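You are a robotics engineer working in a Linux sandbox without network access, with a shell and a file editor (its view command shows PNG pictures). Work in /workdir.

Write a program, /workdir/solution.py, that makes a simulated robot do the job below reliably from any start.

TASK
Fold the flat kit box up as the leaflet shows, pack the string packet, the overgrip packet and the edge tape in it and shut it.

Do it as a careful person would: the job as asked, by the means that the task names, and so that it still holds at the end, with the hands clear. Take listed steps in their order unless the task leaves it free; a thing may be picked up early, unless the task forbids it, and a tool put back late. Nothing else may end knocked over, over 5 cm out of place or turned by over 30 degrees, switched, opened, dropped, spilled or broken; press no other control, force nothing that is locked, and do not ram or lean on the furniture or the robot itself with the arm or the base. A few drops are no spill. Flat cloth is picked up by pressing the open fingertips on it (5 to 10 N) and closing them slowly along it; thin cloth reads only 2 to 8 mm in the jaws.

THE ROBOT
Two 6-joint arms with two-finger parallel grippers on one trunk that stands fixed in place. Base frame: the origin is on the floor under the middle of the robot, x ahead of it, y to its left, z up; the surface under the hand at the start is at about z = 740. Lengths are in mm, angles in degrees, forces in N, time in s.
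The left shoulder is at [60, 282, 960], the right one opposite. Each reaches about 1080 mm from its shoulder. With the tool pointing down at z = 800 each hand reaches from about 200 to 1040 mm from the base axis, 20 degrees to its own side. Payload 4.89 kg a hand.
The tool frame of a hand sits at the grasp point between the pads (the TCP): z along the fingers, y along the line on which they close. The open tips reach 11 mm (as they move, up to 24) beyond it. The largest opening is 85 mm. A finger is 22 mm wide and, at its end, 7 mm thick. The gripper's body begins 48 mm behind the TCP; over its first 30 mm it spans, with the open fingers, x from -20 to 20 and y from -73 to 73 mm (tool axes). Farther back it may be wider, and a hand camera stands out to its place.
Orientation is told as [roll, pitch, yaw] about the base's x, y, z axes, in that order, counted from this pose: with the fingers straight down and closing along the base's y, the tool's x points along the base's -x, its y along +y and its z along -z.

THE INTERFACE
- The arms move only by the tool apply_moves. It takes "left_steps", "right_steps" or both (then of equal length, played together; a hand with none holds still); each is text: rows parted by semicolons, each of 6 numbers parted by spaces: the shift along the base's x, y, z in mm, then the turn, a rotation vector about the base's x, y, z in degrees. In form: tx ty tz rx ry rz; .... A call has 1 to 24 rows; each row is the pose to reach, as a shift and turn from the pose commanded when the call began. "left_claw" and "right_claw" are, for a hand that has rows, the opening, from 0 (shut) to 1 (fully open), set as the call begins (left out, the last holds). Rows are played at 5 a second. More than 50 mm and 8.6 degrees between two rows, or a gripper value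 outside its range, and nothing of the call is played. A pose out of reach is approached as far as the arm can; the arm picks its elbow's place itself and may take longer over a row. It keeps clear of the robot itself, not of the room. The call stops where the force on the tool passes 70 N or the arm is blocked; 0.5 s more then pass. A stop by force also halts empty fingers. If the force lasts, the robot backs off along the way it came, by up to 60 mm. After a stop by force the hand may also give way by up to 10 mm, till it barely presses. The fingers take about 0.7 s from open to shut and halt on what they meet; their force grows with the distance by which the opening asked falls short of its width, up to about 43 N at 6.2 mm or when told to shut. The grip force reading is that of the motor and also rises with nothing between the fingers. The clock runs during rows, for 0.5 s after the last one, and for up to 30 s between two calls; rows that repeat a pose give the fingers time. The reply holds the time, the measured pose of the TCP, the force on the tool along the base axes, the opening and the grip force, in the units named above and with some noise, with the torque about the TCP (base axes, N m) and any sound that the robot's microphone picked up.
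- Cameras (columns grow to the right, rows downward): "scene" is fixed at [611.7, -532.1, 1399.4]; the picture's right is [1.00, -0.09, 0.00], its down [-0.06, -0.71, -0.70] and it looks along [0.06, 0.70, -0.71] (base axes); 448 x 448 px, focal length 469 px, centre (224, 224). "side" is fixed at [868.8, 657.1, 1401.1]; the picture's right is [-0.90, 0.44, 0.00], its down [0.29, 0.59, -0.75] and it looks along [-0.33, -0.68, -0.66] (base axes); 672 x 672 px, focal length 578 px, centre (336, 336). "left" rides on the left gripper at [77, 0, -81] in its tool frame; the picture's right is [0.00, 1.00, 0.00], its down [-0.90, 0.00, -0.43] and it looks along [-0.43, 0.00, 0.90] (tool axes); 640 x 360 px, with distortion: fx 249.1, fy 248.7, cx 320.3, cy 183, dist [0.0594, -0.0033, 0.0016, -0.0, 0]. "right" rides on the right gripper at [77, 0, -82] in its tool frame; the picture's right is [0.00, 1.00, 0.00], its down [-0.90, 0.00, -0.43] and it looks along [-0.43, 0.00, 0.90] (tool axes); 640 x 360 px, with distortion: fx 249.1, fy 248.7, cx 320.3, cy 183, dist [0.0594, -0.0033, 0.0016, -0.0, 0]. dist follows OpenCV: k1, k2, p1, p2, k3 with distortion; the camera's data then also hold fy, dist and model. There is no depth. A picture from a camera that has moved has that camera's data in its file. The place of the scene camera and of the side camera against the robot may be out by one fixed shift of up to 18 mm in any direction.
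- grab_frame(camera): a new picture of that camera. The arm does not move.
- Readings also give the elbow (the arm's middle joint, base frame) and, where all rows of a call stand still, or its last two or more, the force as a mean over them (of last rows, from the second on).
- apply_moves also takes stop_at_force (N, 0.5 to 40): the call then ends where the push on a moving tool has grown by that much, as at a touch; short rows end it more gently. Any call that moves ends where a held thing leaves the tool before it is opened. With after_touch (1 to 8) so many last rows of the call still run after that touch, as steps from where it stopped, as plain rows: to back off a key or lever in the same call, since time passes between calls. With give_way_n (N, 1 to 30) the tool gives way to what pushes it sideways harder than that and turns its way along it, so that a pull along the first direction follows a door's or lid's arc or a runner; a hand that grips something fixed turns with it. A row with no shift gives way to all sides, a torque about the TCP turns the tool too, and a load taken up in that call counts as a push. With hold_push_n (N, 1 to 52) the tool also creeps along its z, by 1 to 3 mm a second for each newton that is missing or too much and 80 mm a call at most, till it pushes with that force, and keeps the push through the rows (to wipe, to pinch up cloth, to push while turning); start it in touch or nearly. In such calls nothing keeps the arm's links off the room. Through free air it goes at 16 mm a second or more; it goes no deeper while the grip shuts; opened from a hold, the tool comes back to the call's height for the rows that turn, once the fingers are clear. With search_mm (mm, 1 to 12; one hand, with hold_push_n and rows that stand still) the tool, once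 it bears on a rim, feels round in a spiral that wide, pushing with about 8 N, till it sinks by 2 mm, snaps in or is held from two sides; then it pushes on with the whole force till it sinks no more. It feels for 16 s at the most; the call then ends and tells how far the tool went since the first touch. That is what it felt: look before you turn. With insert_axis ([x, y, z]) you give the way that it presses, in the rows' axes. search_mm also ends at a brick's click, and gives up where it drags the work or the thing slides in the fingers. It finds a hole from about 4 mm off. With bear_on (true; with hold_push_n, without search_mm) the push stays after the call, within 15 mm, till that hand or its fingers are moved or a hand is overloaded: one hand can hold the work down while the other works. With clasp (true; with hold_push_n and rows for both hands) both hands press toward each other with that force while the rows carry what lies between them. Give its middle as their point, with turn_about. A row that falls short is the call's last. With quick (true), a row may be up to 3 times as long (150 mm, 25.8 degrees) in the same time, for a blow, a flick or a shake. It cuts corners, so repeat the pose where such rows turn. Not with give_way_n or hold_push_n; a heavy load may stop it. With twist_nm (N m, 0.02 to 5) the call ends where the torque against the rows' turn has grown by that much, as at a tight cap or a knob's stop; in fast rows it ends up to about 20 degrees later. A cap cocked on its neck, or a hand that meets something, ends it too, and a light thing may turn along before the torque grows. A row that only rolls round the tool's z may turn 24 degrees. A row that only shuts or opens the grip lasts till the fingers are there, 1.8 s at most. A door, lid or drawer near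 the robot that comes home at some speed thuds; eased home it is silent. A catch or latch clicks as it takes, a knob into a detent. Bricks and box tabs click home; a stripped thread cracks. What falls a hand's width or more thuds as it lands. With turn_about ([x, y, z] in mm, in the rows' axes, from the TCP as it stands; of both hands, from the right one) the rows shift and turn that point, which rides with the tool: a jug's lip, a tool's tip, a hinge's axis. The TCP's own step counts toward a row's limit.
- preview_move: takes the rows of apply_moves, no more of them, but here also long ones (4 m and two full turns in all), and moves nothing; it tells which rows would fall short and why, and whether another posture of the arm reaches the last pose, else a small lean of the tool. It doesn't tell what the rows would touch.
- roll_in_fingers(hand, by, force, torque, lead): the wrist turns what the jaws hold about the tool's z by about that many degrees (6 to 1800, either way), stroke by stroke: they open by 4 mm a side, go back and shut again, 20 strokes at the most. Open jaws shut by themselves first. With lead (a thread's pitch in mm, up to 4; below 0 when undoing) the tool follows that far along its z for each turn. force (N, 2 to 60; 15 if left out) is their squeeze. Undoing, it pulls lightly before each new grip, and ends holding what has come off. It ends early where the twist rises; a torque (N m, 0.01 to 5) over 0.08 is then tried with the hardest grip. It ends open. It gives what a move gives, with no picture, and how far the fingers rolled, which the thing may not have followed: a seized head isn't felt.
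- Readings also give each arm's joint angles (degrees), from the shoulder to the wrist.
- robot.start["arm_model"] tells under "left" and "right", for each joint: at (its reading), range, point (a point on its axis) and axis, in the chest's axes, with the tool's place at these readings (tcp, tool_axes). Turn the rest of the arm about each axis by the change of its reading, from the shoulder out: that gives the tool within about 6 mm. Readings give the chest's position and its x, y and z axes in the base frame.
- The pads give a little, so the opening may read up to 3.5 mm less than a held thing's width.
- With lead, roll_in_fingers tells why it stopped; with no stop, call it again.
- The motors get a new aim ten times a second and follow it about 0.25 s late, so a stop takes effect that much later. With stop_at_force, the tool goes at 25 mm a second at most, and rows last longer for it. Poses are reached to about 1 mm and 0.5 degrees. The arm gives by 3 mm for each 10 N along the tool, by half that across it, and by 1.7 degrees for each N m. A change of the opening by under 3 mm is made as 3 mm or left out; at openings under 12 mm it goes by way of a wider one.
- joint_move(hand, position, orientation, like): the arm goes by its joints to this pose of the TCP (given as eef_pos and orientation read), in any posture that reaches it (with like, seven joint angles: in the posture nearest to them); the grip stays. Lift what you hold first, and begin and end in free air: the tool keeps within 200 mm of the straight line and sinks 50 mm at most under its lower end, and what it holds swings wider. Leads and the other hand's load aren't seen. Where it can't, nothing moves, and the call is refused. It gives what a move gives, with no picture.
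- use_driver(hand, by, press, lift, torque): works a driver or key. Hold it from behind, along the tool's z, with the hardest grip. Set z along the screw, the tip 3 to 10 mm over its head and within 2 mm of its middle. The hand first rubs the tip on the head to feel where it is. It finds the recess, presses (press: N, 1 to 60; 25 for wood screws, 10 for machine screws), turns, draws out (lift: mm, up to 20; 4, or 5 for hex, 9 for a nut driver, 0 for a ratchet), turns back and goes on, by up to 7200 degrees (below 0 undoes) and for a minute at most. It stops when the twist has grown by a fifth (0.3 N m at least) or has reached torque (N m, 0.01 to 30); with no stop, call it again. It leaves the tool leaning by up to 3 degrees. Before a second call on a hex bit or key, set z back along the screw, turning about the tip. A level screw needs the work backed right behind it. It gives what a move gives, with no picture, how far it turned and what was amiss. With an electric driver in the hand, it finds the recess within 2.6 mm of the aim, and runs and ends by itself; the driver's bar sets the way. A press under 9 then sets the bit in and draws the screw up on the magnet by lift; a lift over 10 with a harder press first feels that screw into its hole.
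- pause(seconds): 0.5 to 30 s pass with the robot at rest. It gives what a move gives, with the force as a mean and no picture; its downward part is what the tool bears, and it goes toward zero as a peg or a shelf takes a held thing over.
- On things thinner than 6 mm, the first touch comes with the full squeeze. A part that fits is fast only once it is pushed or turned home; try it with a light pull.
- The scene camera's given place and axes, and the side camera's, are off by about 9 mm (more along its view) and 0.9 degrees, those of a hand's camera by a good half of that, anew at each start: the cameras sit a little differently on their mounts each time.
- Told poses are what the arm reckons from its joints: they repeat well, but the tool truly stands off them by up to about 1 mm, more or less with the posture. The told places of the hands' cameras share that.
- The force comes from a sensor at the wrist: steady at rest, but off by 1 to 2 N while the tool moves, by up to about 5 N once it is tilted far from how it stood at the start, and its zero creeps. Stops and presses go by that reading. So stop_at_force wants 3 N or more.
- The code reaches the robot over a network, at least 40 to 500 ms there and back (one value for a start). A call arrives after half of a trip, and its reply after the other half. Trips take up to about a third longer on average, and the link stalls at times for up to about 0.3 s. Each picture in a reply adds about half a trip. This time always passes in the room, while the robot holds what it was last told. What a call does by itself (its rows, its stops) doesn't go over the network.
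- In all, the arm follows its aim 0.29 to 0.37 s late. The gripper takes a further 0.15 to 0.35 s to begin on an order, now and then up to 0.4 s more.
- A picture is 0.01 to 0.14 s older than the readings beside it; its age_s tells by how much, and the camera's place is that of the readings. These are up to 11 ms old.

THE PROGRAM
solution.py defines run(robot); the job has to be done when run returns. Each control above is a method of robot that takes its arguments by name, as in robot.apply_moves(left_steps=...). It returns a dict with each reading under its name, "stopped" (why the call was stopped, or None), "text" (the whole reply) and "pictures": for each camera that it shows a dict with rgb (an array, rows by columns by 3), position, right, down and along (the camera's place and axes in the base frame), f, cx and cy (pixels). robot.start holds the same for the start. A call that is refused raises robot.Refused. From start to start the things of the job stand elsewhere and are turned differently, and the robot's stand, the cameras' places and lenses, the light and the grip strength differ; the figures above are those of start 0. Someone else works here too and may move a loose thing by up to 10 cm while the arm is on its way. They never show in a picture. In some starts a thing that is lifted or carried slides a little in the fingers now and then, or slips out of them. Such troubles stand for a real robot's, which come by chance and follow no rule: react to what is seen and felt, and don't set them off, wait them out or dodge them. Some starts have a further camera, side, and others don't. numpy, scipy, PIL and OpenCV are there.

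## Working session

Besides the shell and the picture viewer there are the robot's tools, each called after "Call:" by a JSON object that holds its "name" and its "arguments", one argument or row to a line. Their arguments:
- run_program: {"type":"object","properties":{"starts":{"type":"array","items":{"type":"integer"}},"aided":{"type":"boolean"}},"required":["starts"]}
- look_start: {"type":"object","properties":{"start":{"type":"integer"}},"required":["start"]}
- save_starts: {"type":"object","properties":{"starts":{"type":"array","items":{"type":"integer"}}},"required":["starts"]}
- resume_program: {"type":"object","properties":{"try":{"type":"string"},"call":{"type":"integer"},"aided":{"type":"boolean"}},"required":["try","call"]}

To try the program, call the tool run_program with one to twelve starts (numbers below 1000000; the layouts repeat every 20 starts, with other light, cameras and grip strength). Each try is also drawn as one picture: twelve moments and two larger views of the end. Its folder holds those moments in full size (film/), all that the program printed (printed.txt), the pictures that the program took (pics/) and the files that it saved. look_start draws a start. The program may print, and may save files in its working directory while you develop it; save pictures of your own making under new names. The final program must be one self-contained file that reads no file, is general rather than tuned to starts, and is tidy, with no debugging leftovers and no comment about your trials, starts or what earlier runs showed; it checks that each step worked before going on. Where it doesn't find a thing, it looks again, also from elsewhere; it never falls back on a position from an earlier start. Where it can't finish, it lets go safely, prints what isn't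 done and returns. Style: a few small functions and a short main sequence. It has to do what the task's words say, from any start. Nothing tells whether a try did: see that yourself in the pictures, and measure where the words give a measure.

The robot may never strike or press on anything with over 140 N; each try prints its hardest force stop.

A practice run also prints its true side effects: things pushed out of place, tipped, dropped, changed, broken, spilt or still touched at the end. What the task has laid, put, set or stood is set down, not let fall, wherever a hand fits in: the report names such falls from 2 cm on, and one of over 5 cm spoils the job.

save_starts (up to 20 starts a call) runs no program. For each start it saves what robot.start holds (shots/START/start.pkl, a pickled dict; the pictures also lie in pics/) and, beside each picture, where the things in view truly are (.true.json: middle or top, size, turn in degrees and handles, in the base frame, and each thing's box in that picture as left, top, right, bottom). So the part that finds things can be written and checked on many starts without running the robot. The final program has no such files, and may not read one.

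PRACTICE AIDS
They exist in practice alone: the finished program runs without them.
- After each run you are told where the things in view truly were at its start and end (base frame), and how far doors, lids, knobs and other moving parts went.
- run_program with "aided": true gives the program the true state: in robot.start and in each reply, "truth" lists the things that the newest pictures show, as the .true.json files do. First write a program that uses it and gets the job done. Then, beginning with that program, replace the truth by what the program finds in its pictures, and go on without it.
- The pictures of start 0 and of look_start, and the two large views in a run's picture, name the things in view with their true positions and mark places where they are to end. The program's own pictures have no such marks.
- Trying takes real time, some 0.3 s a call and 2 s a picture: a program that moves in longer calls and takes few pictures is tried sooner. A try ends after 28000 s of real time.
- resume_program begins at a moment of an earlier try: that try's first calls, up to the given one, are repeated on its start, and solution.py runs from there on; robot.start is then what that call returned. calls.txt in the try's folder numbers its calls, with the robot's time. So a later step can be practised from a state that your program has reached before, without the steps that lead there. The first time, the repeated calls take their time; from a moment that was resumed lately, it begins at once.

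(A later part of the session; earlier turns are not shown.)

```bash
cd /workdir && awk '/===== shut_lid/{p=1} p' runs/039_start40/log.txt | grep -v "^survey\|^surround\|^lift\|^hold\|^touch\|SPOT edg False\|^find_item" | cut -c1-150 | head -70
```

```text
===== shut_lid left
shut_lid t499 l(200.7 39.3 194.8) F(0.5 0.4 -0.3) w60 | 
shut_lid t501 l(211.9 40.8 75.5) F(0.3 0.5 -0.1) w60 | BW=34
shut_lid t505 l(52.9 40.1 163.8) F(1.7 0.2 -0.6) w60 | RBE=89 BW=79 LID=6
shut_lid t509 l(-14.6 50.7 94.0) F(-0.7 0.9 1.9) w61 | LBE=89 BW=87 LID=57 FL=98
shut_lid t511 l(-19.9 50.4 78.2) F(-0.1 0.1 1.4) w61 | BW=83 LID=70 FL=96
shut_lid t512 l(-23.2 50.8 66.1) F(-1.6 -0.5 0.7) w61 | LID=75 FL=98
PRINT Trouble with 'shut the lid': forced
let_go t514 l(-22.9 50.9 68.6) F(-0.2 -0.0 0.5) w71 | FL=87
SURVEY t523 [522.2 112.4  -8.8] err [1.1 0.6] 0.3 m 0.91 BW=47/45 LID=38/38 FL=65/66 LW=100/92 RW=98/93
shut_lid t536 l(38.1 39.2 254.3) F(0.1 0.4 -0.4) w60 | 
shut_lid t538 l(123.8 40.7 170.3) F(0.1 0.3 -0.4) w60 | FL=70
shut_lid t540 l(52.5 40.5 156.8) F(0.4 -0.0 -0.3) w60 | BW=55 LID=54
shut_lid t544 l(-7.4 50.4 93.5) F(-0.6 -1.0 4.6) w62 | LBE=98 BW=80 LID=62 LW=92 RW=92 FL=103
shut_lid t546 l(-17.4 50.4 78.5) F(-2.5 0.1 2.4) w62 | LBE=89 BW=83 LID=69
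shut_lid t547 l(-22.6 50.6 67.2) F(-2.1 -0.3 1.9) w62 | BW=84 LID=75
shut_lid t548 l(-24.0 50.5 58.5) F(-2.1 0.7 2.1) w62 | LID=79
shut_lid t550 l(-26.2 50.6 54.5) F(-2.9 0.4 2.1) w62 | BW=86 LID=83 FL=99
shut_lid t552 l(-35.6 50.7 52.5) F(0.7 0.5 1.3) w60 | LID=90 FL=89
shut_lid t552 l(-35.6 50.7 52.5) F(0.7 0.5 1.3) w60 | 
shut_lid t552 l(-42.0 50.4 49.1) F(1.2 -0.2 1.0) w60 | BW=89 LID=91
shut_lid t554 l(-44.0 50.2 44.2) F(0.3 0.0 1.7) w60 | LID=95 FL=85
shut_lid t555 l(-43.1 50.1 44.9) F(0.5 -0.0 5.2) w60 | 
shut_lid t556 l(-40.9 50.2 43.8) F(3.0 -1.7 8.0) w62 | BW=91 LID=92 FL=88
SURVEY t564 [521.7 110.8  -8.4] err [ 0.8 -0.1] 0.3 m 0.96 BW=88/87 LID=95/95 FL=88/85 LW=92/92 RW=89/92
```

```bash
cd /workdir && cat mk2; ./mk3 && cp -r src src_040 && python3 -m pyflakes solution.py 2>&1 | head; wc solution.py; awk 'length>120' solution.py | wc -l; grep -n "truth\|open(\|pickle\|print(" solution.py; sed -n '/-- packing/,/-- the job/p' solution.py
```

```text
#!/bin/bash
cd /workdir; cat "$@" > solution.py; python3 -c "import ast;ast.parse(open('solution.py').read())"
python3.13: No module named pyflakes
 1125  6241 50068 solution.py
2
1103:            print("Trouble with '%s': %s" % (step.name, trouble))
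1121:        print("The box is folded, packed and shut.")
1123:        print("Giving up: %s. Not done: %s." % (trouble, "; ".join(s.name for s in steps) if steps else "all of it"))
# ---------------------------------------------------------------- packing

CARRY = 66
FLAT = 27


def surroundings(job):
    """Views of the box, then from one place after another beside it."""
    yield job.views
    table = Frame(*job.box.place[:2], 0)
    for ahead, aside, height in ((90, 270, 230), (0, 190, 290), (200, 280, 290), (60, 390, 290)):
        yield job.look({hand: table.pose(vec(ahead, SIGN[hand] * aside, height)) for hand in HANDS})


def hand_for(job, item):
    return "left" if job.box.local(item.origin)[1] > 0 else "right"


def drag_clear(job, item, level):
    """Draw the item away from the wall under the shut fingertips, so that it lies flat and free."""
    arms, box, hand = job.arms, job.box, hand_for(job, item)
    side, inside, point = SIGN[hand], box.contains(item.origin), box.local(item.origin) + level * Z
    attitude = lean(side * Y, 10 if inside else 25, -side * 90)
    by = box.axes @ ((item.slot / 2 - point) * [1, 1, 0] if inside else (side * 195 - point[1]) * Y)
    if inside:
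        hold_front(job, OTHER[hand])
    arms.travel({hand: box.pose(point + 100 * attitude @ Z, attitude)}, jaws=0)
    arms.go(hand, box.pose(point + 45 * attitude @ Z, attitude), rest=0)
    arms.go(hand, box.pose(point - (level - 4) * attitude @ Z, attitude), step=3, rest=0, stop_at_force=3)
    push = dict(hold_push_n=6, insert_axis=[0, 0, -1])
    arms.shift(hand, 0 * Z, rest=5, **push)
    arms.sync(hand)
    arms.shift(hand, by, step=2 if inside else 4, **push)
    arms.sync(hand)
    arms.shift(hand, 3 * Z - 6 * by / np.linalg.norm(by), step=3)
    arms.shift(hand, box.axes @ attitude @ (70 * Z), step=8)
    job.let_go()


def grip_pose(job, hand, item, z, back=0):
    yaw = -SIGN[hand] * 90 if item.round else (item.place[2] - job.box.place[2] + 90) % 180 - 90
    return Frame(*item.place[:2], job.box.place[2] + yaw).pose(vec(-back, 0, z), jaws=item.width)


def find_item(job, item):
    """Look for the item till a close look shows it lying still; returns the hand that is over it."""
    def sight(views, roughly):
        return spot(views, item) or roughly and glimpse(views, item, job.box)

    for views in surroundings(job):
        if not sight(views, True):
            continue
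        hand = hand_for(job, item)
        with suppress(Failed):
            job.arms.travel({hand: grip_pose(job, hand, item, 190), OTHER[hand]: job.post(OTHER[hand])}, jaws=85)
            for back in (0, 45, 0, 90):
                before = item.origin
                job.arms.travel({hand: grip_pose(job, hand, item, 95, back)})
                if sight([job.view(hand)], item.round) and np.linalg.norm(item.origin - before) < 15:
                    return hand
        job.let_go()
    raise Failed("the %s is nowhere to be seen" % item.name)


def take(job, hand, item):
    """Grip the item across its width and lift it over the height of the walls."""
    arms, in_box = job.arms, job.box.contains(item.origin)

    def grip(z):
        return grip_pose(job, hand, item, z)

    arms.go(hand, grip(CARRY), jaws=item.width + (9 if in_box else 22), rest=3)
    arms.go(hand, grip(11 if in_box else 6), step=5, stop_at_force=6)
    if arms.height(hand) > (35 if in_box else 15):
        raise Failed("the fingers came down on something")
    arms.shift(hand, 0 * Z, jaws=item.width - 5, rest=4)
    if not -3.5 < arms.jaws(hand) - item.width < 1.5:
        raise Failed("the %s is not between the fingers" % item.name)
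    arms.carrier = hand
    arms.go(hand, grip(CARRY), step=15, rest=0)


def stow(job, hand, item):
    """Carry the item over the side, clear of the lid, and set it down in its slot by feel."""
    arms, box = job.arms, job.box
    attitude = turn(Z, -SIGN[hand] * 90 * item.round)

    def over(point, z, nudge=0):
        return box.pose(point + attitude @ vec(nudge, 0, z), attitude, item.width)

    beside = vec(item.slot[0], np.clip(box.local(item.origin)[1], -180, 180), 0)
    arms.go(hand, over(beside, CARRY), over(item.slot, CARRY), step=25, rest=2)
    if job.box_moved(OTHER[hand]):
        arms.go(hand, over(item.slot, CARRY), step=25, rest=2)
    for nudge in (0, 4, -4, 8, -8):
        arms.go(hand, over(item.slot, CARRY if nudge == 0 else height + 8, nudge), step=5, rest=0)
        arms.go(hand, over(item.slot, 4, nudge), step=3.5, rest=0, stop_at_force=4)
        height = arms.height(hand)
        if height < 21:
            break
    arms.carrier = None
    arms.release(hand, item.width + 6)
    if height > 21:
        raise Failed("the %s rests on something" % item.name)


def pack(job, item):
    """Whatever lies against the box is first drawn clear, and so is a packet in it that can't be gripped."""
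    item.tries += 1
    level = glimpse(job.views, item, job.box)
    awkward = not item.round and (level > FLAT or item.tries > 2)
    if level and (awkward or not job.box.contains(item.origin)):
        drag_clear(job, item, level)
        job.survey({})
    hand = find_item(job, item)
    take(job, hand, item)
    stow(job, hand, item)


def is_packed(job, item):
    """Seen lying flat in its slot, which is clear of where the wings and the flap come down."""
    if glimpse(job.views, item, job.box) > FLAT or not spot(job.views, item, floor=3):
        return False
    askew = 0 if item.round else (item.place[2] - job.box.place[2] + 90) % 180 - 90
    return abs(askew) < 10 and np.all(np.abs(job.box.local(item.origin) - item.slot)[:2] < (14, 8))


def all_packed(job, items):
    return all(is_packed(job, item) for item in items)


def repack(job, items):
    """Put back the first item that has been pushed out of its slot meanwhile, if any."""
    for item in items:
        if not is_packed(job, item):
            return pack(job, item)


# ---------------------------------------------------------------- the job
```

Call:
{"name": "run_program", "arguments": {
  "starts": [60,61,62,63,64,65,66,67,68,69,70,71]
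}}

```text
start 60: the program ran to its end; ended at 757 s after 372 calls; force stops 0; side effects: none; picture: runs/040_start60/film.png
truly, at the start (base frame, mm): flat kit box middle [560.0, 107.0, 741.0], turned -99.0 degrees; string packet middle [609.0, 364.0, 748.0], turned -127.0 degrees; flat kit box inside top [562.0, 107.0, 743.0], turned -99.0 degrees; overgrip packet middle [600.0, -195.0, 749.0], turned -121.0 degrees; edge tape middle [686.0, -179.0, 749.0], turned -91.0 degrees; flat kit box left front ear middle [488.0, 239.0, 741.0], turned to -0.0 degrees (shut 90.0, open 0.0); flat kit box left side middle [580.0, 224.0, 741.0], turned to 0.0 degrees (shut 90.0, open 0.0); flat kit box front wall middle [471.0, 122.0, 741.0], turned to -0.0 degrees (shut 90.0, open 0.0); flat kit box wall top middle [446.0, 126.0, 741.0], turned to -0.0 degrees (shut 90.0, open 0.0); flat kit box inner wall middle [422.0, 130.0, 741.0], turned to 0.0 degrees (shut 90.0, open 0.0); flat kit box right side middle [541.0, -9.0, 741.0], turned to 0.0 degrees (shut 90.0, open 0.0); flat kit box right back ear middle [630.0, -24.0, 741.0], turned to 0.0 degrees (shut 90.0, open 0.0); flat kit box left back ear middle [669.0, 209.0, 741.0], turned to 0.0 degrees (shut 90.0, open 0.0); flat kit box right front ear middle [450.0, 6.0, 741.0], turned to -0.0 degrees (shut 90.0, open 0.0); flat kit box back wall middle [650.0, 92.0, 741.0], turned to -0.0 degrees (shut 90.0, open 0.0); flat kit box right lid wing middle [719.0, -29.0, 741.0], turned to 0.0 degrees (shut 90.0, open 0.0)
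truly, at the end (base frame, mm): flat kit box middle [520.0, 116.0, 741.0], turned -99.0 degrees; string packet middle [533.0, 168.0, 751.0], turned -99.0 degrees; flat kit box inside top [521.0, 115.0, 743.0], turned -99.0 degrees; overgrip packet middle [516.0, 60.0, 752.0], turned -99.0 degrees; edge tape middle [525.0, 111.0, 752.0], turned -89.0 degrees; flat kit box left lid wing middle [538.0, 205.0, 766.0], turned to 93.7 degrees (shut 90.0, open 0.0); flat kit box right lid wing middle [511.0, 25.0, 766.0], turned to 93.7 degrees (shut 90.0, open 0.0); flat kit box left back ear middle [596.0, 177.0, 763.0], turned to 89.3 degrees (shut 90.0, open 0.0); flat kit box right back ear middle [574.0, 34.0, 763.0], turned to 89.3 degrees (shut 90.0, open 0.0); flat kit box left side middle [534.0, 211.0, 763.0], turned to 89.7 degrees (shut 90.0, open 0.0); flat kit box right side middle [505.0, 20.0, 763.0], turned to 89.7 degrees (shut 90.0, open 0.0); flat kit box lid middle [527.0, 115.0, 782.0], turned to 94.6 degrees (shut 90.0, open 0.0); flat kit box back wall middle [589.0, 105.0, 763.0], turned to 87.2 degrees (shut 90.0, open 0.0); flat kit box right front ear middle [444.0, 57.0, 763.0], turned to 89.5 degrees (shut 90.0, open 0.0); flat kit box left front ear middle [465.0, 194.0, 763.0], turned to 89.5 degrees (shut 90.0, open 0.0); flat kit box wall top middle [454.0, 126.0, 785.0], turned to 88.1 degrees (shut 90.0, open 0.0)
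truly, parts that move: flat kit box left front ear turns from 90 (shut) to 0 (open) degrees: -0 at the start, -23.9 to 168.2 on the way, 89.5 at the end; flat kit box left side turns from 90 (shut) to 0 (open) degrees: 0 at the start, 0 to 145.2 on the way, 89.7 at the end; flat kit box front wall turns from 90 (shut) to 0 (open) degrees: -0 at the start, -0.3 to 90.7 on the way, 89.3 at the end; flat kit box wall top turns from 90 (shut) to 0 (open) degrees: -0 at the start, -0 to 91.2 on the way, 88.1 at the end; flat kit box inner wall turns from 90 (shut) to 0 (open) degrees: 0 at the start, 0 to 136.2 on the way, 91 at the end; flat kit box right side turns from 90 (shut) to 0 (open) degrees: 0 at the start, 0 to 145.3 on the way, 89.7 at the end; flat kit box right back ear turns from 90 (shut) to 0 (open) degrees: 0 at the start, -24.1 to 168.9 on the way, 89.3 at the end; flat kit box left back ear turns from 90 (shut) to 0 (open) degrees: 0 at the start, -23.8 to 169 on the way, 89.3 at the end
The box is folded, packed and shut.

start 61: the program ran to its end; ended at 696 s after 352 calls; force stops 0; side effects: none; picture: runs/040_start61/film.png
truly, at the start (base frame, mm): flat kit box middle [503.0, 5.0, 741.0], turned -104.0 degrees; string packet middle [542.0, 299.0, 748.0], turned -65.0 degrees; flat kit box inside top [505.0, 5.0, 743.0], turned -104.0 degrees; overgrip packet middle [537.0, -293.0, 749.0], turned -117.0 degrees; edge tape middle [664.0, -252.0, 749.0], turned -79.0 degrees; flat kit box right lid wing middle [649.0, -144.0, 741.0], turned to 0.0 degrees (shut 90.0, open 0.0); flat kit box left back ear middle [620.0, 97.0, 741.0], turned to 0.0 degrees (shut 90.0, open 0.0); flat kit box right back ear middle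 [561.0, -131.0, 741.0], turned to 0.0 degrees (shut 90.0, open 0.0); flat kit box left side middle [533.0, 120.0, 741.0], turned to 0.0 degrees (shut 90.0, open 0.0); flat kit box left lid wing middle [703.0, 65.0, 741.0], turned to 0.0 degrees (shut 90.0, open 0.0); flat kit box lid flap middle [752.0, -59.0, 741.0], turned to 0.0 degrees (shut 90.0, open 0.0); flat kit box lid middle [674.0, -39.0, 741.0], turned to 0.0 degrees (shut 90.0, open 0.0); flat kit box left front ear middle [443.0, 143.0, 741.0], turned to -0.0 degrees (shut 90.0, open 0.0); flat kit box right side middle [474.0, -109.0, 741.0], turned to 0.0 degrees (shut 90.0, open 0.0); flat kit box back wall middle [591.0, -17.0, 741.0], turned to -0.0 degrees (shut 90.0, open 0.0); box leaflet middle [938.0, -30.0, 873.0], turned -98.0 degrees
truly, at the end (base frame, mm): flat kit box middle [461.0, 16.0, 741.0], turned -104.0 degrees; string packet middle [480.0, 67.0, 751.0], turned -103.0 degrees; flat kit box inside top [463.0, 16.0, 743.0], turned -104.0 degrees; overgrip packet middle [454.0, -39.0, 752.0], turned -103.0 degrees; edge tape middle [467.0, 11.0, 752.0], turned -80.0 degrees; flat kit box right back ear middle [508.0, -70.0, 763.0], turned to 89.5 degrees (shut 90.0, open 0.0); flat kit box right lid wing middle [443.0, -72.0, 765.0], turned to 96.9 degrees (shut 90.0, open 0.0); flat kit box left lid wing middle [486.0, 104.0, 765.0], turned to 92.8 degrees (shut 90.0, open 0.0); flat kit box left back ear middle [542.0, 71.0, 763.0], turned to 89.5 degrees (shut 90.0, open 0.0); flat kit box left side middle [484.0, 110.0, 763.0], turned to 89.4 degrees (shut 90.0, open 0.0); flat kit box right side middle [438.0, -77.0, 763.0], turned to 89.4 degrees (shut 90.0, open 0.0);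 flat kit box lid middle [466.0, 15.0, 782.0], turned to 93.1 degrees (shut 90.0, open 0.0); flat kit box back wall middle [528.0, 0.0, 763.0], turned to 89.6 degrees (shut 90.0, open 0.0); flat kit box left front ear middle [414.0, 100.0, 763.0], turned to 89.5 degrees (shut 90.0, open 0.0); flat kit box right front ear middle [380.0, -35.0, 763.0], turned to 89.5 degrees (shut 90.0, open 0.0); flat kit box wall top middle [397.0, 32.0, 785.0], turned to 88.0 degrees (shut 90.0, open 0.0)
truly, parts that move: flat kit box right lid wing turns from 90 (shut) to 0 (open) degrees: 0 at the start, 0 to 172 on the way, 96.9 at the end; flat kit box left back ear turns from 90 (shut) to 0 (open) degrees: 0 at the start, -21.3 to 167.7 on the way, 89.5 at the end; flat kit box right back ear turns from 90 (shut) to 0 (open) degrees: 0 at the start, -28.3 to 168.2 on the way, 89.5 at the end; flat kit box left side turns from 90 (shut) to 0 (open) degrees: 0 at the start, 0 to 144.2 on the way, 89.4 at the end; flat kit box left lid wing turns from 90 (shut) to 0 (open) degrees: 0 at the start, 0 to 172 on the way, 92.8 at the end; flat kit box lid flap turns from 90 (shut) to 0 (open) degrees: 0 at the start, 0 to 125.2 on the way, 87 at the end; flat kit box lid turns from 90 (shut) to 0 (open) degrees: 0 at the start, -0.1 to 93.1 on the way, 93.1 at the end; flat kit box left front ear turns from 90 (shut) to 0 (open) degrees: -0 at the start, -21.3 to 167.8 on the way, 89.5 at the end
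The box is folded, packed and shut.

start 62: the program ran to its end; ended at 676 s after 344 calls; force stops 0; side effects: none; picture: runs/040_start62/film.png
truly, at the start (base frame, mm): flat kit box middle [549.0, 42.0, 741.0], turned -101.0 degrees; string packet middle [505.0, 298.0, 748.0], turned -93.0 degrees; flat kit box inside top [551.0, 41.0, 743.0], turned -101.0 degrees; overgrip packet middle [500.0, -230.0, 749.0], turned -94.0 degrees; edge tape middle [667.0, -241.0, 749.0], turned -110.0 degrees; flat kit box left side middle [571.0, 158.0, 741.0], turned to 0.0 degrees (shut 90.0, open 0.0); flat kit box left front ear middle [480.0, 175.0, 741.0], turned to -0.0 degrees (shut 90.0, open 0.0); flat kit box left back ear middle [659.0, 141.0, 741.0], turned to 0.0 degrees (shut 90.0, open 0.0); flat kit box front wall middle [460.0, 58.0, 741.0], turned to -0.0 degrees (shut 90.0, open 0.0); flat kit box wall top middle [435.0, 63.0, 741.0], turned to -0.0 degrees (shut 90.0, open 0.0); flat kit box inner wall middle [411.0, 67.0, 741.0], turned to 0.0 degrees (shut 90.0, open 0.0); flat kit box back wall middle [638.0, 25.0, 741.0], turned to -0.0 degrees (shut 90.0, open 0.0); flat kit box left lid wing middle [745.0, 115.0, 741.0], turned to 0.0 degrees (shut 90.0, open 0.0); flat kit box right side middle [527.0, -75.0, 741.0], turned to 0.0 degrees (shut 90.0, open 0.0); flat kit box lid middle [722.0, 9.0, 741.0], turned to 0.0 degrees (shut 90.0, open 0.0); flat kit box right front ear middle [436.0, -57.0, 741.0], turned to -0.0 degrees (shut 90.0, open 0.0)
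truly, at the end (base frame, mm): flat kit box middle [515.0, 47.0, 741.0], turned -102.0 degrees; string packet middle [530.0, 97.0, 751.0], turned -101.0 degrees; flat kit box inside top [516.0, 47.0, 743.0], turned -102.0 degrees; overgrip packet middle [510.0, -9.0, 752.0], turned -102.0 degrees; edge tape middle [521.0, 42.0, 752.0], turned -111.0 degrees; flat kit box left lid wing middle [537.0, 135.0, 770.0], turned to 93.7 degrees (shut 90.0, open 0.0); flat kit box right lid wing middle [501.0, -43.0, 770.0], turned to 93.3 degrees (shut 90.0, open 0.0); flat kit box left back ear middle [594.0, 105.0, 763.0], turned to 89.3 degrees (shut 90.0, open 0.0); flat kit box left side middle [534.0, 142.0, 763.0], turned to 89.4 degrees (shut 90.0, open 0.0); flat kit box right back ear middle [565.0, -37.0, 763.0], turned to 89.3 degrees (shut 90.0, open 0.0); flat kit box right side middle [495.0, -48.0, 763.0], turned to 89.4 degrees (shut 90.0, open 0.0); flat kit box lid middle [522.0, 46.0, 786.0], turned to 91.8 degrees (shut 90.0, open 0.0); flat kit box back wall middle [583.0, 33.0, 763.0], turned to 86.9 degrees (shut 90.0, open 0.0); flat kit box left front ear middle [464.0, 129.0, 763.0], turned to 89.5 degrees (shut 90.0, open 0.0); flat kit box right front ear middle [436.0, -8.0, 763.0], turned to 89.5 degrees (shut 90.0, open 0.0); flat kit box wall top middle [450.0, 60.0, 785.0], turned to 88.7 degrees (shut 90.0, open 0.0)
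truly, parts that move: flat kit box left side turns from 90 (shut) to 0 (open) degrees: 0 at the start, 0 to 145.7 on the way, 89.4 at the end; flat kit box left front ear turns from 90 (shut) to 0 (open) degrees: -0 at the start, -25.4 to 166.3 on the way, 89.5 at the end; flat kit box left back ear turns from 90 (shut) to 0 (open) degrees: 0 at the start, -25.4 to 167.9 on the way, 89.3 at the end; flat kit box front wall turns from 90 (shut) to 0 (open) degrees: -0 at the start, -0.3 to 90.7 on the way, 89.3 at the end; flat kit box wall top turns from 90 (shut) to 0 (open) degrees: -0 at the start, -0 to 90.6 on the way, 88.7 at the end; flat kit box inner wall turns from 90 (shut) to 0 (open) degrees: 0 at the start, 0 to 131 on the way, 90.3 at the end; flat kit box back wall turns from 90 (shut) to 0 (open) degrees: -0 at the start, -0.4 to 86.9 on the way, 86.9 at the end; flat kit box left lid wing turns from 90 (shut) to 0 (open) degrees: 0 at the start, 0 to 172 on the way, 93.7 at the end
The box is folded, packed and shut.

start 63: the program ran to its end; ended at 712 s after 344 calls; force stops 0; side effects: none; picture: runs/040_start63/film.png
truly, at the start (base frame, mm): flat kit box middle [561.0, 51.0, 741.0], turned -70.0 degrees; string packet middle [593.0, 305.0, 748.0], turned -76.0 degrees; flat kit box inside top [562.0, 51.0, 743.0], turned -70.0 degrees; overgrip packet middle [566.0, -245.0, 749.0], turned -94.0 degrees; edge tape middle [727.0, -230.0, 749.0], turned -94.0 degrees; flat kit box left back ear middle [606.0, 192.0, 741.0], turned to 0.0 degrees (shut 90.0, open 0.0); flat kit box left side middle [521.0, 162.0, 741.0], turned to 0.0 degrees (shut 90.0, open 0.0); flat kit box left lid wing middle [693.0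, 213.0, 741.0], turned to 0.0 degrees (shut 90.0, open 0.0); flat kit box back wall middle [646.0, 81.0, 741.0], turned to -0.0 degrees (shut 90.0, open 0.0); flat kit box right front ear middle [513.0, -92.0, 741.0], turned to -0.0 degrees (shut 90.0, open 0.0); flat kit box left front ear middle [434.0, 130.0, 741.0], turned to -0.0 degrees (shut 90.0, open 0.0); flat kit box lid middle [727.0, 110.0, 741.0], turned to 0.0 degrees (shut 90.0, open 0.0); flat kit box right side middle [600.0, -61.0, 741.0], turned to 0.0 degrees (shut 90.0, open 0.0); flat kit box front wall middle [475.0, 20.0, 741.0], turned to -0.0 degrees (shut 90.0, open 0.0); flat kit box lid flap middle [803.0, 137.0, 741.0], turned to 0.0 degrees (shut 90.0, open 0.0); flat kit box wall top middle [452.0, 12.0, 741.0], turned to -0.0 degrees (shut 90.0, open 0.0)
truly, at the end (base frame, mm): flat kit box middle [519.0, 36.0, 741.0], turned -71.0 degrees; string packet middle [506.0, 87.0, 751.0], turned -70.0 degrees; flat kit box inside top [521.0, 37.0, 743.0], turned -71.0 degrees; overgrip packet middle [543.0, -15.0, 752.0], turned -71.0 degrees; flat kit box left lid wing middle [493.0, 123.0, 768.0], turned to 94.1 degrees (shut 90.0, open 0.0); flat kit box right lid wing middle [553.0, -48.0, 768.0], turned to 93.9 degrees (shut 90.0, open 0.0); flat kit box left back ear middle [557.0, 126.0, 763.0], turned to 89.3 degrees (shut 90.0, open 0.0); flat kit box right back ear middle [605.0, -10.0, 763.0], turned to 89.3 degrees (shut 90.0, open 0.0); flat kit box left side middle [487.0, 127.0, 763.0], turned to 89.4 degrees (shut 90.0, open 0.0); flat kit box right side middle [551.0, -55.0, 763.0], turned to 89.4 degrees (shut 90.0, open 0.0); flat kit box lid middle [526.0, 38.0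, 784.0], turned to 93.0 degrees (shut 90.0, open 0.0); flat kit box back wall middle [585.0, 59.0, 763.0], turned to 87.1 degrees (shut 90.0, open 0.0); flat kit box left front ear middle [434.0, 80.0, 763.0], turned to 89.5 degrees (shut 90.0, open 0.0); flat kit box right front ear middle [480.0, -51.0, 763.0], turned to 89.5 degrees (shut 90.0, open 0.0); flat kit box wall top middle [457.0, 14.0, 785.0], turned to 84.4 degrees (shut 90.0, open 0.0); flat kit box lid flap middle [465.0, 17.0, 767.0], turned to 86.4 degrees (shut 90.0, open 0.0)
truly, parts that move: flat kit box left back ear turns from 90 (shut) to 0 (open) degrees: 0 at the start, -24.8 to 169.3 on the way, 89.3 at the end; flat kit box left side turns from 90 (shut) to 0 (open) degrees: 0 at the start, 0 to 145.5 on the way, 89.4 at the end; flat kit box left lid wing turns from 90 (shut) to 0 (open) degrees: 0 at the start, 0 to 172 on the way, 94.1 at the end; flat kit box back wall turns from 90 (shut) to 0 (open) degrees: -0 at the start, -0.3 to 87.1 on the way, 87.1 at the end; flat kit box right front ear turns from 90 (shut) to 0 (open) degrees: -0 at the start, -22.4 to 168 on the way, 89.5 at the end; flat kit box left front ear turns from 90 (shut) to 0 (open) degrees: -0 at the start, -24.9 to 168 on the way, 89.5 at the end; flat kit box lid turns from 90 (shut) to 0 (open) degrees: 0 at the start, -0.1 to 93.1 on the way, 93 at the end; flat kit box right side turns from 90 (shut) to 0 (open) degrees: 0 at the start, 0 to 144.6 on the way, 89.4 at the end
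The box is folded, packed and shut.

start 64: the program ran to its end; ended at 737 s after 374 calls; force stops 0; side effects: none; picture: runs/040_start64/film.png
truly, at the start (base frame, mm): flat kit box middle [487.0, 47.0, 741.0], turned -119.0 degrees; string packet middle [521.0, 335.0, 748.0], turned -81.0 degrees; flat kit box inside top [489.0, 46.0, 743.0], turned -119.0 degrees; overgrip packet middle [478.0, -220.0, 749.0], turned -111.0 degrees; edge tape middle [587.0, -222.0, 749.0], turned -75.0 degrees; flat kit box left back ear middle [623.0, 106.0, 741.0], turned to 0.0 degrees (shut 90.0, open 0.0); flat kit box right lid wing middle [592.0, -134.0, 741.0], turned to 0.0 degrees (shut 90.0, open 0.0); flat kit box left side middle [544.0, 150.0, 741.0], turned to 0.0 degrees (shut 90.0, open 0.0); flat kit box left lid wing middle [696.0, 55.0, 741.0], turned to 0.0 degrees (shut 90.0, open 0.0); flat kit box left front ear middle [463.0, 195.0, 741.0], turned to -0.0 degrees (shut 90.0, open 0.0); flat kit box right back ear middle [509.0, -100.0, 741.0], turned to 0.0 degrees (shut 90.0, open 0.0); flat kit box lid flap middle [713.0, -78.0, 741.0], turned to 0.0 degrees (shut 90.0, open 0.0); flat kit box lid middle [642.0, -38.0, 741.0], turned to 0.0 degrees (shut 90.0, open 0.0); flat kit box back wall middle [567.0, 3.0, 741.0], turned to -0.0 degrees (shut 90.0, open 0.0); box leaflet middle [907.0, 22.0, 873.0], turned -76.0 degrees; flat kit box right side middle [430.0, -57.0, 741.0], turned to 0.0 degrees (shut 90.0, open 0.0)
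truly, at the end (base frame, mm): flat kit box middle [447.0, 65.0, 741.0], turned -120.0 degrees; string packet middle [479.0, 107.0, 751.0], turned -120.0 degrees; flat kit box inside top [449.0, 64.0, 743.0], turned -120.0 degrees; overgrip packet middle [424.0, 13.0, 752.0], turned -120.0 degrees; edge tape middle [452.0, 57.0, 752.0], turned -75.0 degrees; flat kit box left lid wing middle [496.0, 141.0, 767.0], turned to 93.2 degrees (shut 90.0, open 0.0); flat kit box right lid wing middle [406.0, -17.0, 767.0], turned to 93.1 degrees (shut 90.0, open 0.0); flat kit box left back ear middle [540.0, 95.0, 763.0], turned to 89.3 degrees (shut 90.0, open 0.0); flat kit box right back ear middle [469.0, -31.0, 763.0], turned to 89.3 degrees (shut 90.0, open 0.0); flat kit box left side middle [495.0, 149.0, 763.0], turned to 89.6 degrees (shut 90.0, open 0.0); flat kit box right side middle [399.0, -19.0, 763.0], turned to 89.6 degrees (shut 90.0, open 0.0); flat kit box lid middle [453.0, 61.0, 783.0], turned to 94.1 degrees (shut 90.0, open 0.0); flat kit box back wall middle [508.0, 30.0, 763.0], turned to 87.2 degrees (shut 90.0, open 0.0); flat kit box left front ear middle [424.0, 158.0, 763.0], turned to 89.5 degrees (shut 90.0, open 0.0); flat kit box right front ear middle [355.0, 37.0, 763.0], turned to 89.5 degrees (shut 90.0, open 0.0); flat kit box wall top middle [390.0, 98.0, 785.0], turned to 87.3 degrees (shut 90.0, open 0.0)
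truly, parts that move: flat kit box left back ear turns from 90 (shut) to 0 (open) degrees: 0 at the start, -24.9 to 168.1 on the way, 89.3 at the end; flat kit box right lid wing turns from 90 (shut) to 0 (open) degrees: 0 at the start, 0 to 172 on the way, 93.1 at the end; flat kit box left side turns from 90 (shut) to 0 (open) degrees: 0 at the start, 0 to 145.5 on the way, 89.6 at the end; flat kit box left lid wing turns from 90 (shut) to 0 (open) degrees: 0 at the start, 0 to 172 on the way, 93.2 at the end; flat kit box left front ear turns from 90 (shut) to 0 (open) degrees: -0 at the start, -24.9 to 167.7 on the way, 89.5 at the end; flat kit box right back ear turns from 90 (shut) to 0 (open) degrees: 0 at the start, -27.8 to 170.6 on the way, 89.3 at the end; flat kit box lid flap turns from 90 (shut) to 0 (open) degrees: 0 at the start, 0 to 126.2 on the way, 85.4 at the end; flat kit box lid turns from 90 (shut) to 0 (open) degrees: 0 at the start, -0.1 to 94.2 on the way, 94.1 at the end
Trouble with 'pack the string packet': the string packet is not between the fingers
The box is folded, packed and shut.

start 65: the program ran to its end; ended at 934 s after 434 calls; force stops 0; side effects: none; picture: runs/040_start65/film.png
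truly, at the start (base frame, mm): flat kit box middle [592.0, 7.0, 741.0], turned -76.0 degrees; string packet middle [650.0, 298.0, 748.0], turned -78.0 degrees; flat kit box inside top [594.0, 7.0, 743.0], turned -76.0 degrees; overgrip packet middle [587.0, -254.0, 749.0], turned -86.0 degrees; edge tape middle [732.0, -263.0, 749.0], turned -96.0 degrees; flat kit box right front ear middle [530.0, -130.0, 741.0], turned to -0.0 degrees (shut 90.0, open 0.0); flat kit box right side middle [620.0, -108.0, 741.0], turned to 0.0 degrees (shut 90.0, open 0.0); flat kit box left side middle [564.0, 121.0, 741.0], turned to 0.0 degrees (shut 90.0, open 0.0); flat kit box left front ear middle [474.0, 99.0, 741.0], turned to -0.0 degrees (shut 90.0, open 0.0); flat kit box left back ear middle [652.0, 143.0, 741.0], turned to 0.0 degrees (shut 90.0, open 0.0); flat kit box right back ear middle [707.0, -86.0, 741.0], turned to 0.0 degrees (shut 90.0, open 0.0); flat kit box front wall middle [504.0, -15.0, 741.0], turned to -0.0 degrees (shut 90.0, open 0.0); flat kit box wall top middle [480.0, -21.0, 741.0], turned to -0.0 degrees (shut 90.0, open 0.0); flat kit box inner wall middle [456.0, -27.0, 741.0], turned to -0.0 degrees (shut 90.0, open 0.0); flat kit box left lid wing middle [740.0, 154.0, 741.0], turned to 0.0 degrees (shut 90.0, open 0.0); flat kit box back wall middle [680.0, 28.0, 741.0], turned to -0.0 degrees (shut 90.0, open 0.0)
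truly, at the end (base frame, mm): flat kit box middle [544.0, -4.0, 741.0], turned -76.0 degrees; string packet middle [537.0, 50.0, 751.0], turned -76.0 degrees; overgrip packet middle [563.0, -58.0, 752.0], turned -76.0 degrees; flat kit box right lid wing middle [570.0, -91.0, 767.0], turned to 94.2 degrees (shut 90.0, open 0.0); flat kit box left lid wing middle [526.0, 86.0, 767.0], turned to 94.4 degrees (shut 90.0, open 0.0); flat kit box left back ear middle [590.0, 82.0, 763.0], turned to 89.3 degrees (shut 90.0, open 0.0); flat kit box right side middle [567.0, -97.0, 763.0], turned to 89.5 degrees (shut 90.0, open 0.0); flat kit box left side middle [520.0, 90.0, 763.0], turned to 89.5 degrees (shut 90.0, open 0.0); flat kit box lid middle [550.0, -2.0, 783.0], turned to 94.2 degrees (shut 90.0, open 0.0); flat kit box back wall middle [612.0, 13.0, 763.0], turned to 87.2 degrees (shut 90.0, open 0.0); flat kit box right front ear middle [497.0, -87.0, 763.0], turned to 89.5 degrees (shut 90.0, open 0.0); flat kit box left front ear middle [463.0, 48.0, 763.0], turned to 89.5 degrees (shut 90.0, open 0.0); flat kit box wall top middle [480.0, -20.0, 784.0], turned to 92.1 degrees (shut 90.0, open 0.0); flat kit box lid flap middle [488.0, -18.0, 764.0], turned to 85.3 degrees (shut 90.0, open 0.0); flat kit box inner wall middle [483.0, -19.0, 763.0], turned to 86.9 degrees (shut 90.0, open 0.0); flat kit box front wall middle [476.0, -21.0, 763.0], turned to 89.3 degrees (shut 90.0, open 0.0)
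truly, parts that move: flat kit box right front ear turns from 90 (shut) to 0 (open) degrees: -0 at the start, -24.1 to 169.3 on the way, 89.5 at the end; flat kit box right side turns from 90 (shut) to 0 (open) degrees: 0 at the start, 0 to 145.2 on the way, 89.5 at the end; flat kit box left side turns from 90 (shut) to 0 (open) degrees: 0 at the start, 0 to 145.2 on the way, 89.5 at the end; flat kit box left front ear turns from 90 (shut) to 0 (open) degrees: -0 at the start, -24.1 to 168 on the way, 89.5 at the end; flat kit box left back ear turns from 90 (shut) to 0 (open) degrees: 0 at the start, -24.1 to 169.3 on the way, 89.3 at the end; flat kit box right back ear turns from 90 (shut) to 0 (open) degrees: 0 at the start, -24.1 to 169.9 on the way, 89.3 at the end; flat kit box front wall turns from 90 (shut) to 0 (open) degrees: -0 at the start, -0.1 to 90.6 on the way, 89.3 at the end; flat kit box wall top turns from 90 (shut) to 0 (open) degrees: -0 at the start, -0 to 92.1 on the way, 92.1 at the end
Trouble with 'roll the front wall and lock its tabs': the pad slid off the panel's edge
Trouble with 'roll the front wall and lock its tabs': the pad slid off the panel's edge
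Trouble with 'roll the front wall and lock its tabs': the pad slid off the panel's edge
Trouble with 'roll the front wall and lock its tabs': the pad slid off the panel's edge
The box is folded, packed and shut.

start 66: the program ran to its end; ended at 781 s after 367 calls; force stops 0; side effects: none; picture: runs/040_start66/film.png
truly, at the start (base frame, mm): flat kit box middle [579.0, -43.0, 741.0], turned -56.0 degrees; string packet middle [603.0, 250.0, 748.0], turned -91.0 degrees; flat kit box inside top [580.0, -42.0, 743.0], turned -56.0 degrees; overgrip packet middle [588.0, -313.0, 749.0], turned -103.0 degrees; edge tape middle [724.0, -344.0, 749.0], turned -86.0 degrees; flat kit box left back ear middle [588.0, 105.0, 741.0], turned to 0.0 degrees (shut 90.0, open 0.0); flat kit box left lid wing middle [667.0, 146.0, 741.0], turned to 0.0 degrees (shut 90.0, open 0.0); flat kit box left side middle [513.0, 55.0, 741.0], turned to 0.0 degrees (shut 90.0, open 0.0); flat kit box back wall middle [654.0, 7.0, 741.0], turned to -0.0 degrees (shut 90.0, open 0.0); flat kit box lid middle [725.0, 55.0, 741.0], turned to 0.0 degrees (shut 90.0, open 0.0); flat kit box lid flap middle [792.0, 101.0, 741.0], turned to 0.0 degrees (shut 90.0, open 0.0); flat kit box left front ear middle [436.0, 2.0, 741.0], turned to -0.0 degrees (shut 90.0, open 0.0); flat kit box front wall middle [504.0, -94.0, 741.0], turned to -0.0 degrees (shut 90.0, open 0.0); flat kit box right lid wing middle [788.0, -33.0, 741.0], turned to 0.0 degrees (shut 90.0, open 0.0); flat kit box right back ear middle [720.0, -91.0, 741.0], turned to 0.0 degrees (shut 90.0, open 0.0); flat kit box wall top middle [483.0, -108.0, 741.0], turned to -0.0 degrees (shut 90.0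, open 0.0)
truly, at the end (base frame, mm): flat kit box middle [542.0, -68.0, 741.0], turned -55.0 degrees; string packet middle [517.0, -21.0, 751.0], turned -56.0 degrees; overgrip packet middle [581.0, -110.0, 752.0], turned -55.0 degrees; edge tape middle [550.0, -66.0, 752.0], turned -86.0 degrees; flat kit box left lid wing middle [494.0, 9.0, 769.0], turned to 94.2 degrees (shut 90.0, open 0.0); flat kit box right lid wing middle [598.0, -140.0, 769.0], turned to 93.6 degrees (shut 90.0, open 0.0); flat kit box left back ear middle [555.0, 29.0, 763.0], turned to 89.3 degrees (shut 90.0, open 0.0); flat kit box left side middle [487.0, 11.0, 763.0], turned to 89.4 degrees (shut 90.0, open 0.0); flat kit box right side middle [598.0, -148.0, 763.0], turned to 89.4 degrees (shut 90.0, open 0.0); flat kit box lid middle [548.0, -64.0, 785.0], turned to 92.7 degrees (shut 90.0, open 0.0); flat kit box back wall middle [600.0, -28.0, 763.0], turned to 87.0 degrees (shut 90.0, open 0.0); flat kit box right front ear middle [528.0, -163.0, 763.0], turned to 89.5 degrees (shut 90.0, open 0.0); flat kit box wall top middle [488.0, -106.0, 785.0], turned to 84.1 degrees (shut 90.0, open 0.0); flat kit box lid flap middle [495.0, -101.0, 768.0], turned to 86.7 degrees (shut 90.0, open 0.0); flat kit box inner wall middle [491.0, -104.0, 764.0], turned to 94.9 degrees (shut 90.0, open 0.0); flat kit box front wall middle [486.0, -108.0, 763.0], turned to 89.3 degrees (shut 90.0, open 0.0)
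truly, parts that move: flat kit box left back ear turns from 90 (shut) to 0 (open) degrees: 0 at the start, -24.3 to 169.6 on the way, 89.3 at the end; flat kit box left lid wing turns from 90 (shut) to 0 (open) degrees: 0 at the start, 0 to 172 on the way, 94.2 at the end; flat kit box left side turns from 90 (shut) to 0 (open) degrees: 0 at the start, 0 to 145.3 on the way, 89.4 at the end; flat kit box back wall turns from 90 (shut) to 0 (open) degrees: -0 at the start, -0.6 to 87 on the way, 87 at the end; flat kit box lid turns from 90 (shut) to 0 (open) degrees: 0 at the start, -0.1 to 92.8 on the way, 92.7 at the end; flat kit box lid flap turns from 90 (shut) to 0 (open) degrees: 0 at the start, 0 to 128.5 on the way, 86.7 at the end; flat kit box left front ear turns from 90 (shut) to 0 (open) degrees: -0 at the start, -24.3 to 170.1 on the way, 89.5 at the end; flat kit box front wall turns from 90 (shut) to 0 (open) degrees: -0 at the start, -0.2 to 90.6 on the way, 89.3 at the end
The box is folded, packed and shut.

start 67: the program ran to its end; ended at 775 s after 343 calls; force stops 0; side effects: none; picture: runs/040_start67/film.png
truly, at the start (base frame, mm): flat kit box middle [460.0, 47.0, 741.0], turned -109.0 degrees; string packet middle [474.0, 284.0, 748.0], turned -63.0 degrees; flat kit box inside top [462.0, 47.0, 743.0], turned -109.0 degrees; overgrip packet middle [442.0, -224.0, 749.0], turned -82.0 degrees; edge tape middle [584.0, -211.0, 749.0], turned -101.0 degrees; flat kit box right lid wing middle [593.0, -114.0, 741.0], turned to 0.0 degrees (shut 90.0, open 0.0); flat kit box right back ear middle [506.0, -94.0, 741.0], turned to 0.0 degrees (shut 90.0, open 0.0); flat kit box left back ear middle [585.0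, 129.0, 741.0], turned to 0.0 degrees (shut 90.0, open 0.0); flat kit box lid flap middle [703.0, -38.0, 741.0], turned to 0.0 degrees (shut 90.0, open 0.0); flat kit box left lid wing middle [665.0, 90.0, 741.0], turned to 0.0 degrees (shut 90.0, open 0.0); flat kit box lid middle [627.0, -11.0, 741.0], turned to 0.0 degrees (shut 90.0, open 0.0); flat kit box left side middle [500.0, 159.0, 741.0], turned to 0.0 degrees (shut 90.0, open 0.0); flat kit box right side middle [421.0, -64.0, 741.0], turned to 0.0 degrees (shut 90.0, open 0.0); flat kit box back wall middle [546.0, 17.0, 741.0], turned to -0.0 degrees (shut 90.0, open 0.0); box leaflet middle [922.0, 66.0, 873.0], turned -78.0 degrees; flat kit box left front ear middle [412.0, 189.0, 741.0], turned to -0.0 degrees (shut 90.0, open 0.0)
truly, at the end (base frame, mm): flat kit box middle [421.0, 62.0, 741.0], turned -110.0 degrees; string packet middle [446.0, 110.0, 751.0], turned -109.0 degrees; flat kit box inside top [423.0, 61.0, 743.0], turned -110.0 degrees; overgrip packet middle [408.0, 7.0, 752.0], turned -110.0 degrees; edge tape middle [426.0, 56.0, 752.0], turned -101.0 degrees; flat kit box right lid wing middle [395.0, -25.0, 769.0], turned to 95.3 degrees (shut 90.0, open 0.0); flat kit box left lid wing middle [456.0, 145.0, 769.0], turned to 95.4 degrees (shut 90.0, open 0.0); flat kit box right back ear middle [459.0, -29.0, 763.0], turned to 89.3 degrees (shut 90.0, open 0.0); flat kit box left back ear middle [508.0, 107.0, 763.0], turned to 89.3 degrees (shut 90.0, open 0.0); flat kit box right side middle [388.0, -29.0, 763.0], turned to 89.4 degrees (shut 90.0, open 0.0); flat kit box left side middle [454.0, 153.0, 763.0], turned to 89.4 degrees (shut 90.0, open 0.0); flat kit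 box lid middle [428.0, 59.0, 785.0], turned to 92.7 degrees (shut 90.0, open 0.0); flat kit box back wall middle [487.0, 38.0, 763.0], turned to 87.0 degrees (shut 90.0, open 0.0); flat kit box left front ear middle [383.0, 150.0, 763.0], turned to 89.5 degrees (shut 90.0, open 0.0); flat kit box right front ear middle [336.0, 19.0, 763.0], turned to 89.5 degrees (shut 90.0, open 0.0); flat kit box wall top middle [359.0, 84.0, 785.0], turned to 87.2 degrees (shut 90.0, open 0.0)
truly, parts that move: flat kit box right lid wing turns from 90 (shut) to 0 (open) degrees: 0 at the start, 0 to 172 on the way, 95.3 at the end; flat kit box right back ear turns from 90 (shut) to 0 (open) degrees: 0 at the start, -25.4 to 169.6 on the way, 89.3 at the end; flat kit box left back ear turns from 90 (shut) to 0 (open) degrees: 0 at the start, -24.3 to 167.9 on the way, 89.3 at the end; flat kit box lid flap turns from 90 (shut) to 0 (open) degrees: 0 at the start, 0 to 128.5 on the way, 86.7 at the end; flat kit box left lid wing turns from 90 (shut) to 0 (open) degrees: 0 at the start, 0 to 172 on the way, 95.4 at the end; flat kit box lid turns from 90 (shut) to 0 (open) degrees: 0 at the start, -0.1 to 92.8 on the way, 92.7 at the end; flat kit box left side turns from 90 (shut) to 0 (open) degrees: 0 at the start, 0 to 145.3 on the way, 89.4 at the end; flat kit box right side turns from 90 (shut) to 0 (open) degrees: 0 at the start, 0 to 145.7 on the way, 89.4 at the end
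The box is folded, packed and shut.

start 68: the program ran to its end; ended at 682 s after 368 calls; force stops 0; side effects: none; picture: runs/040_start68/film.png
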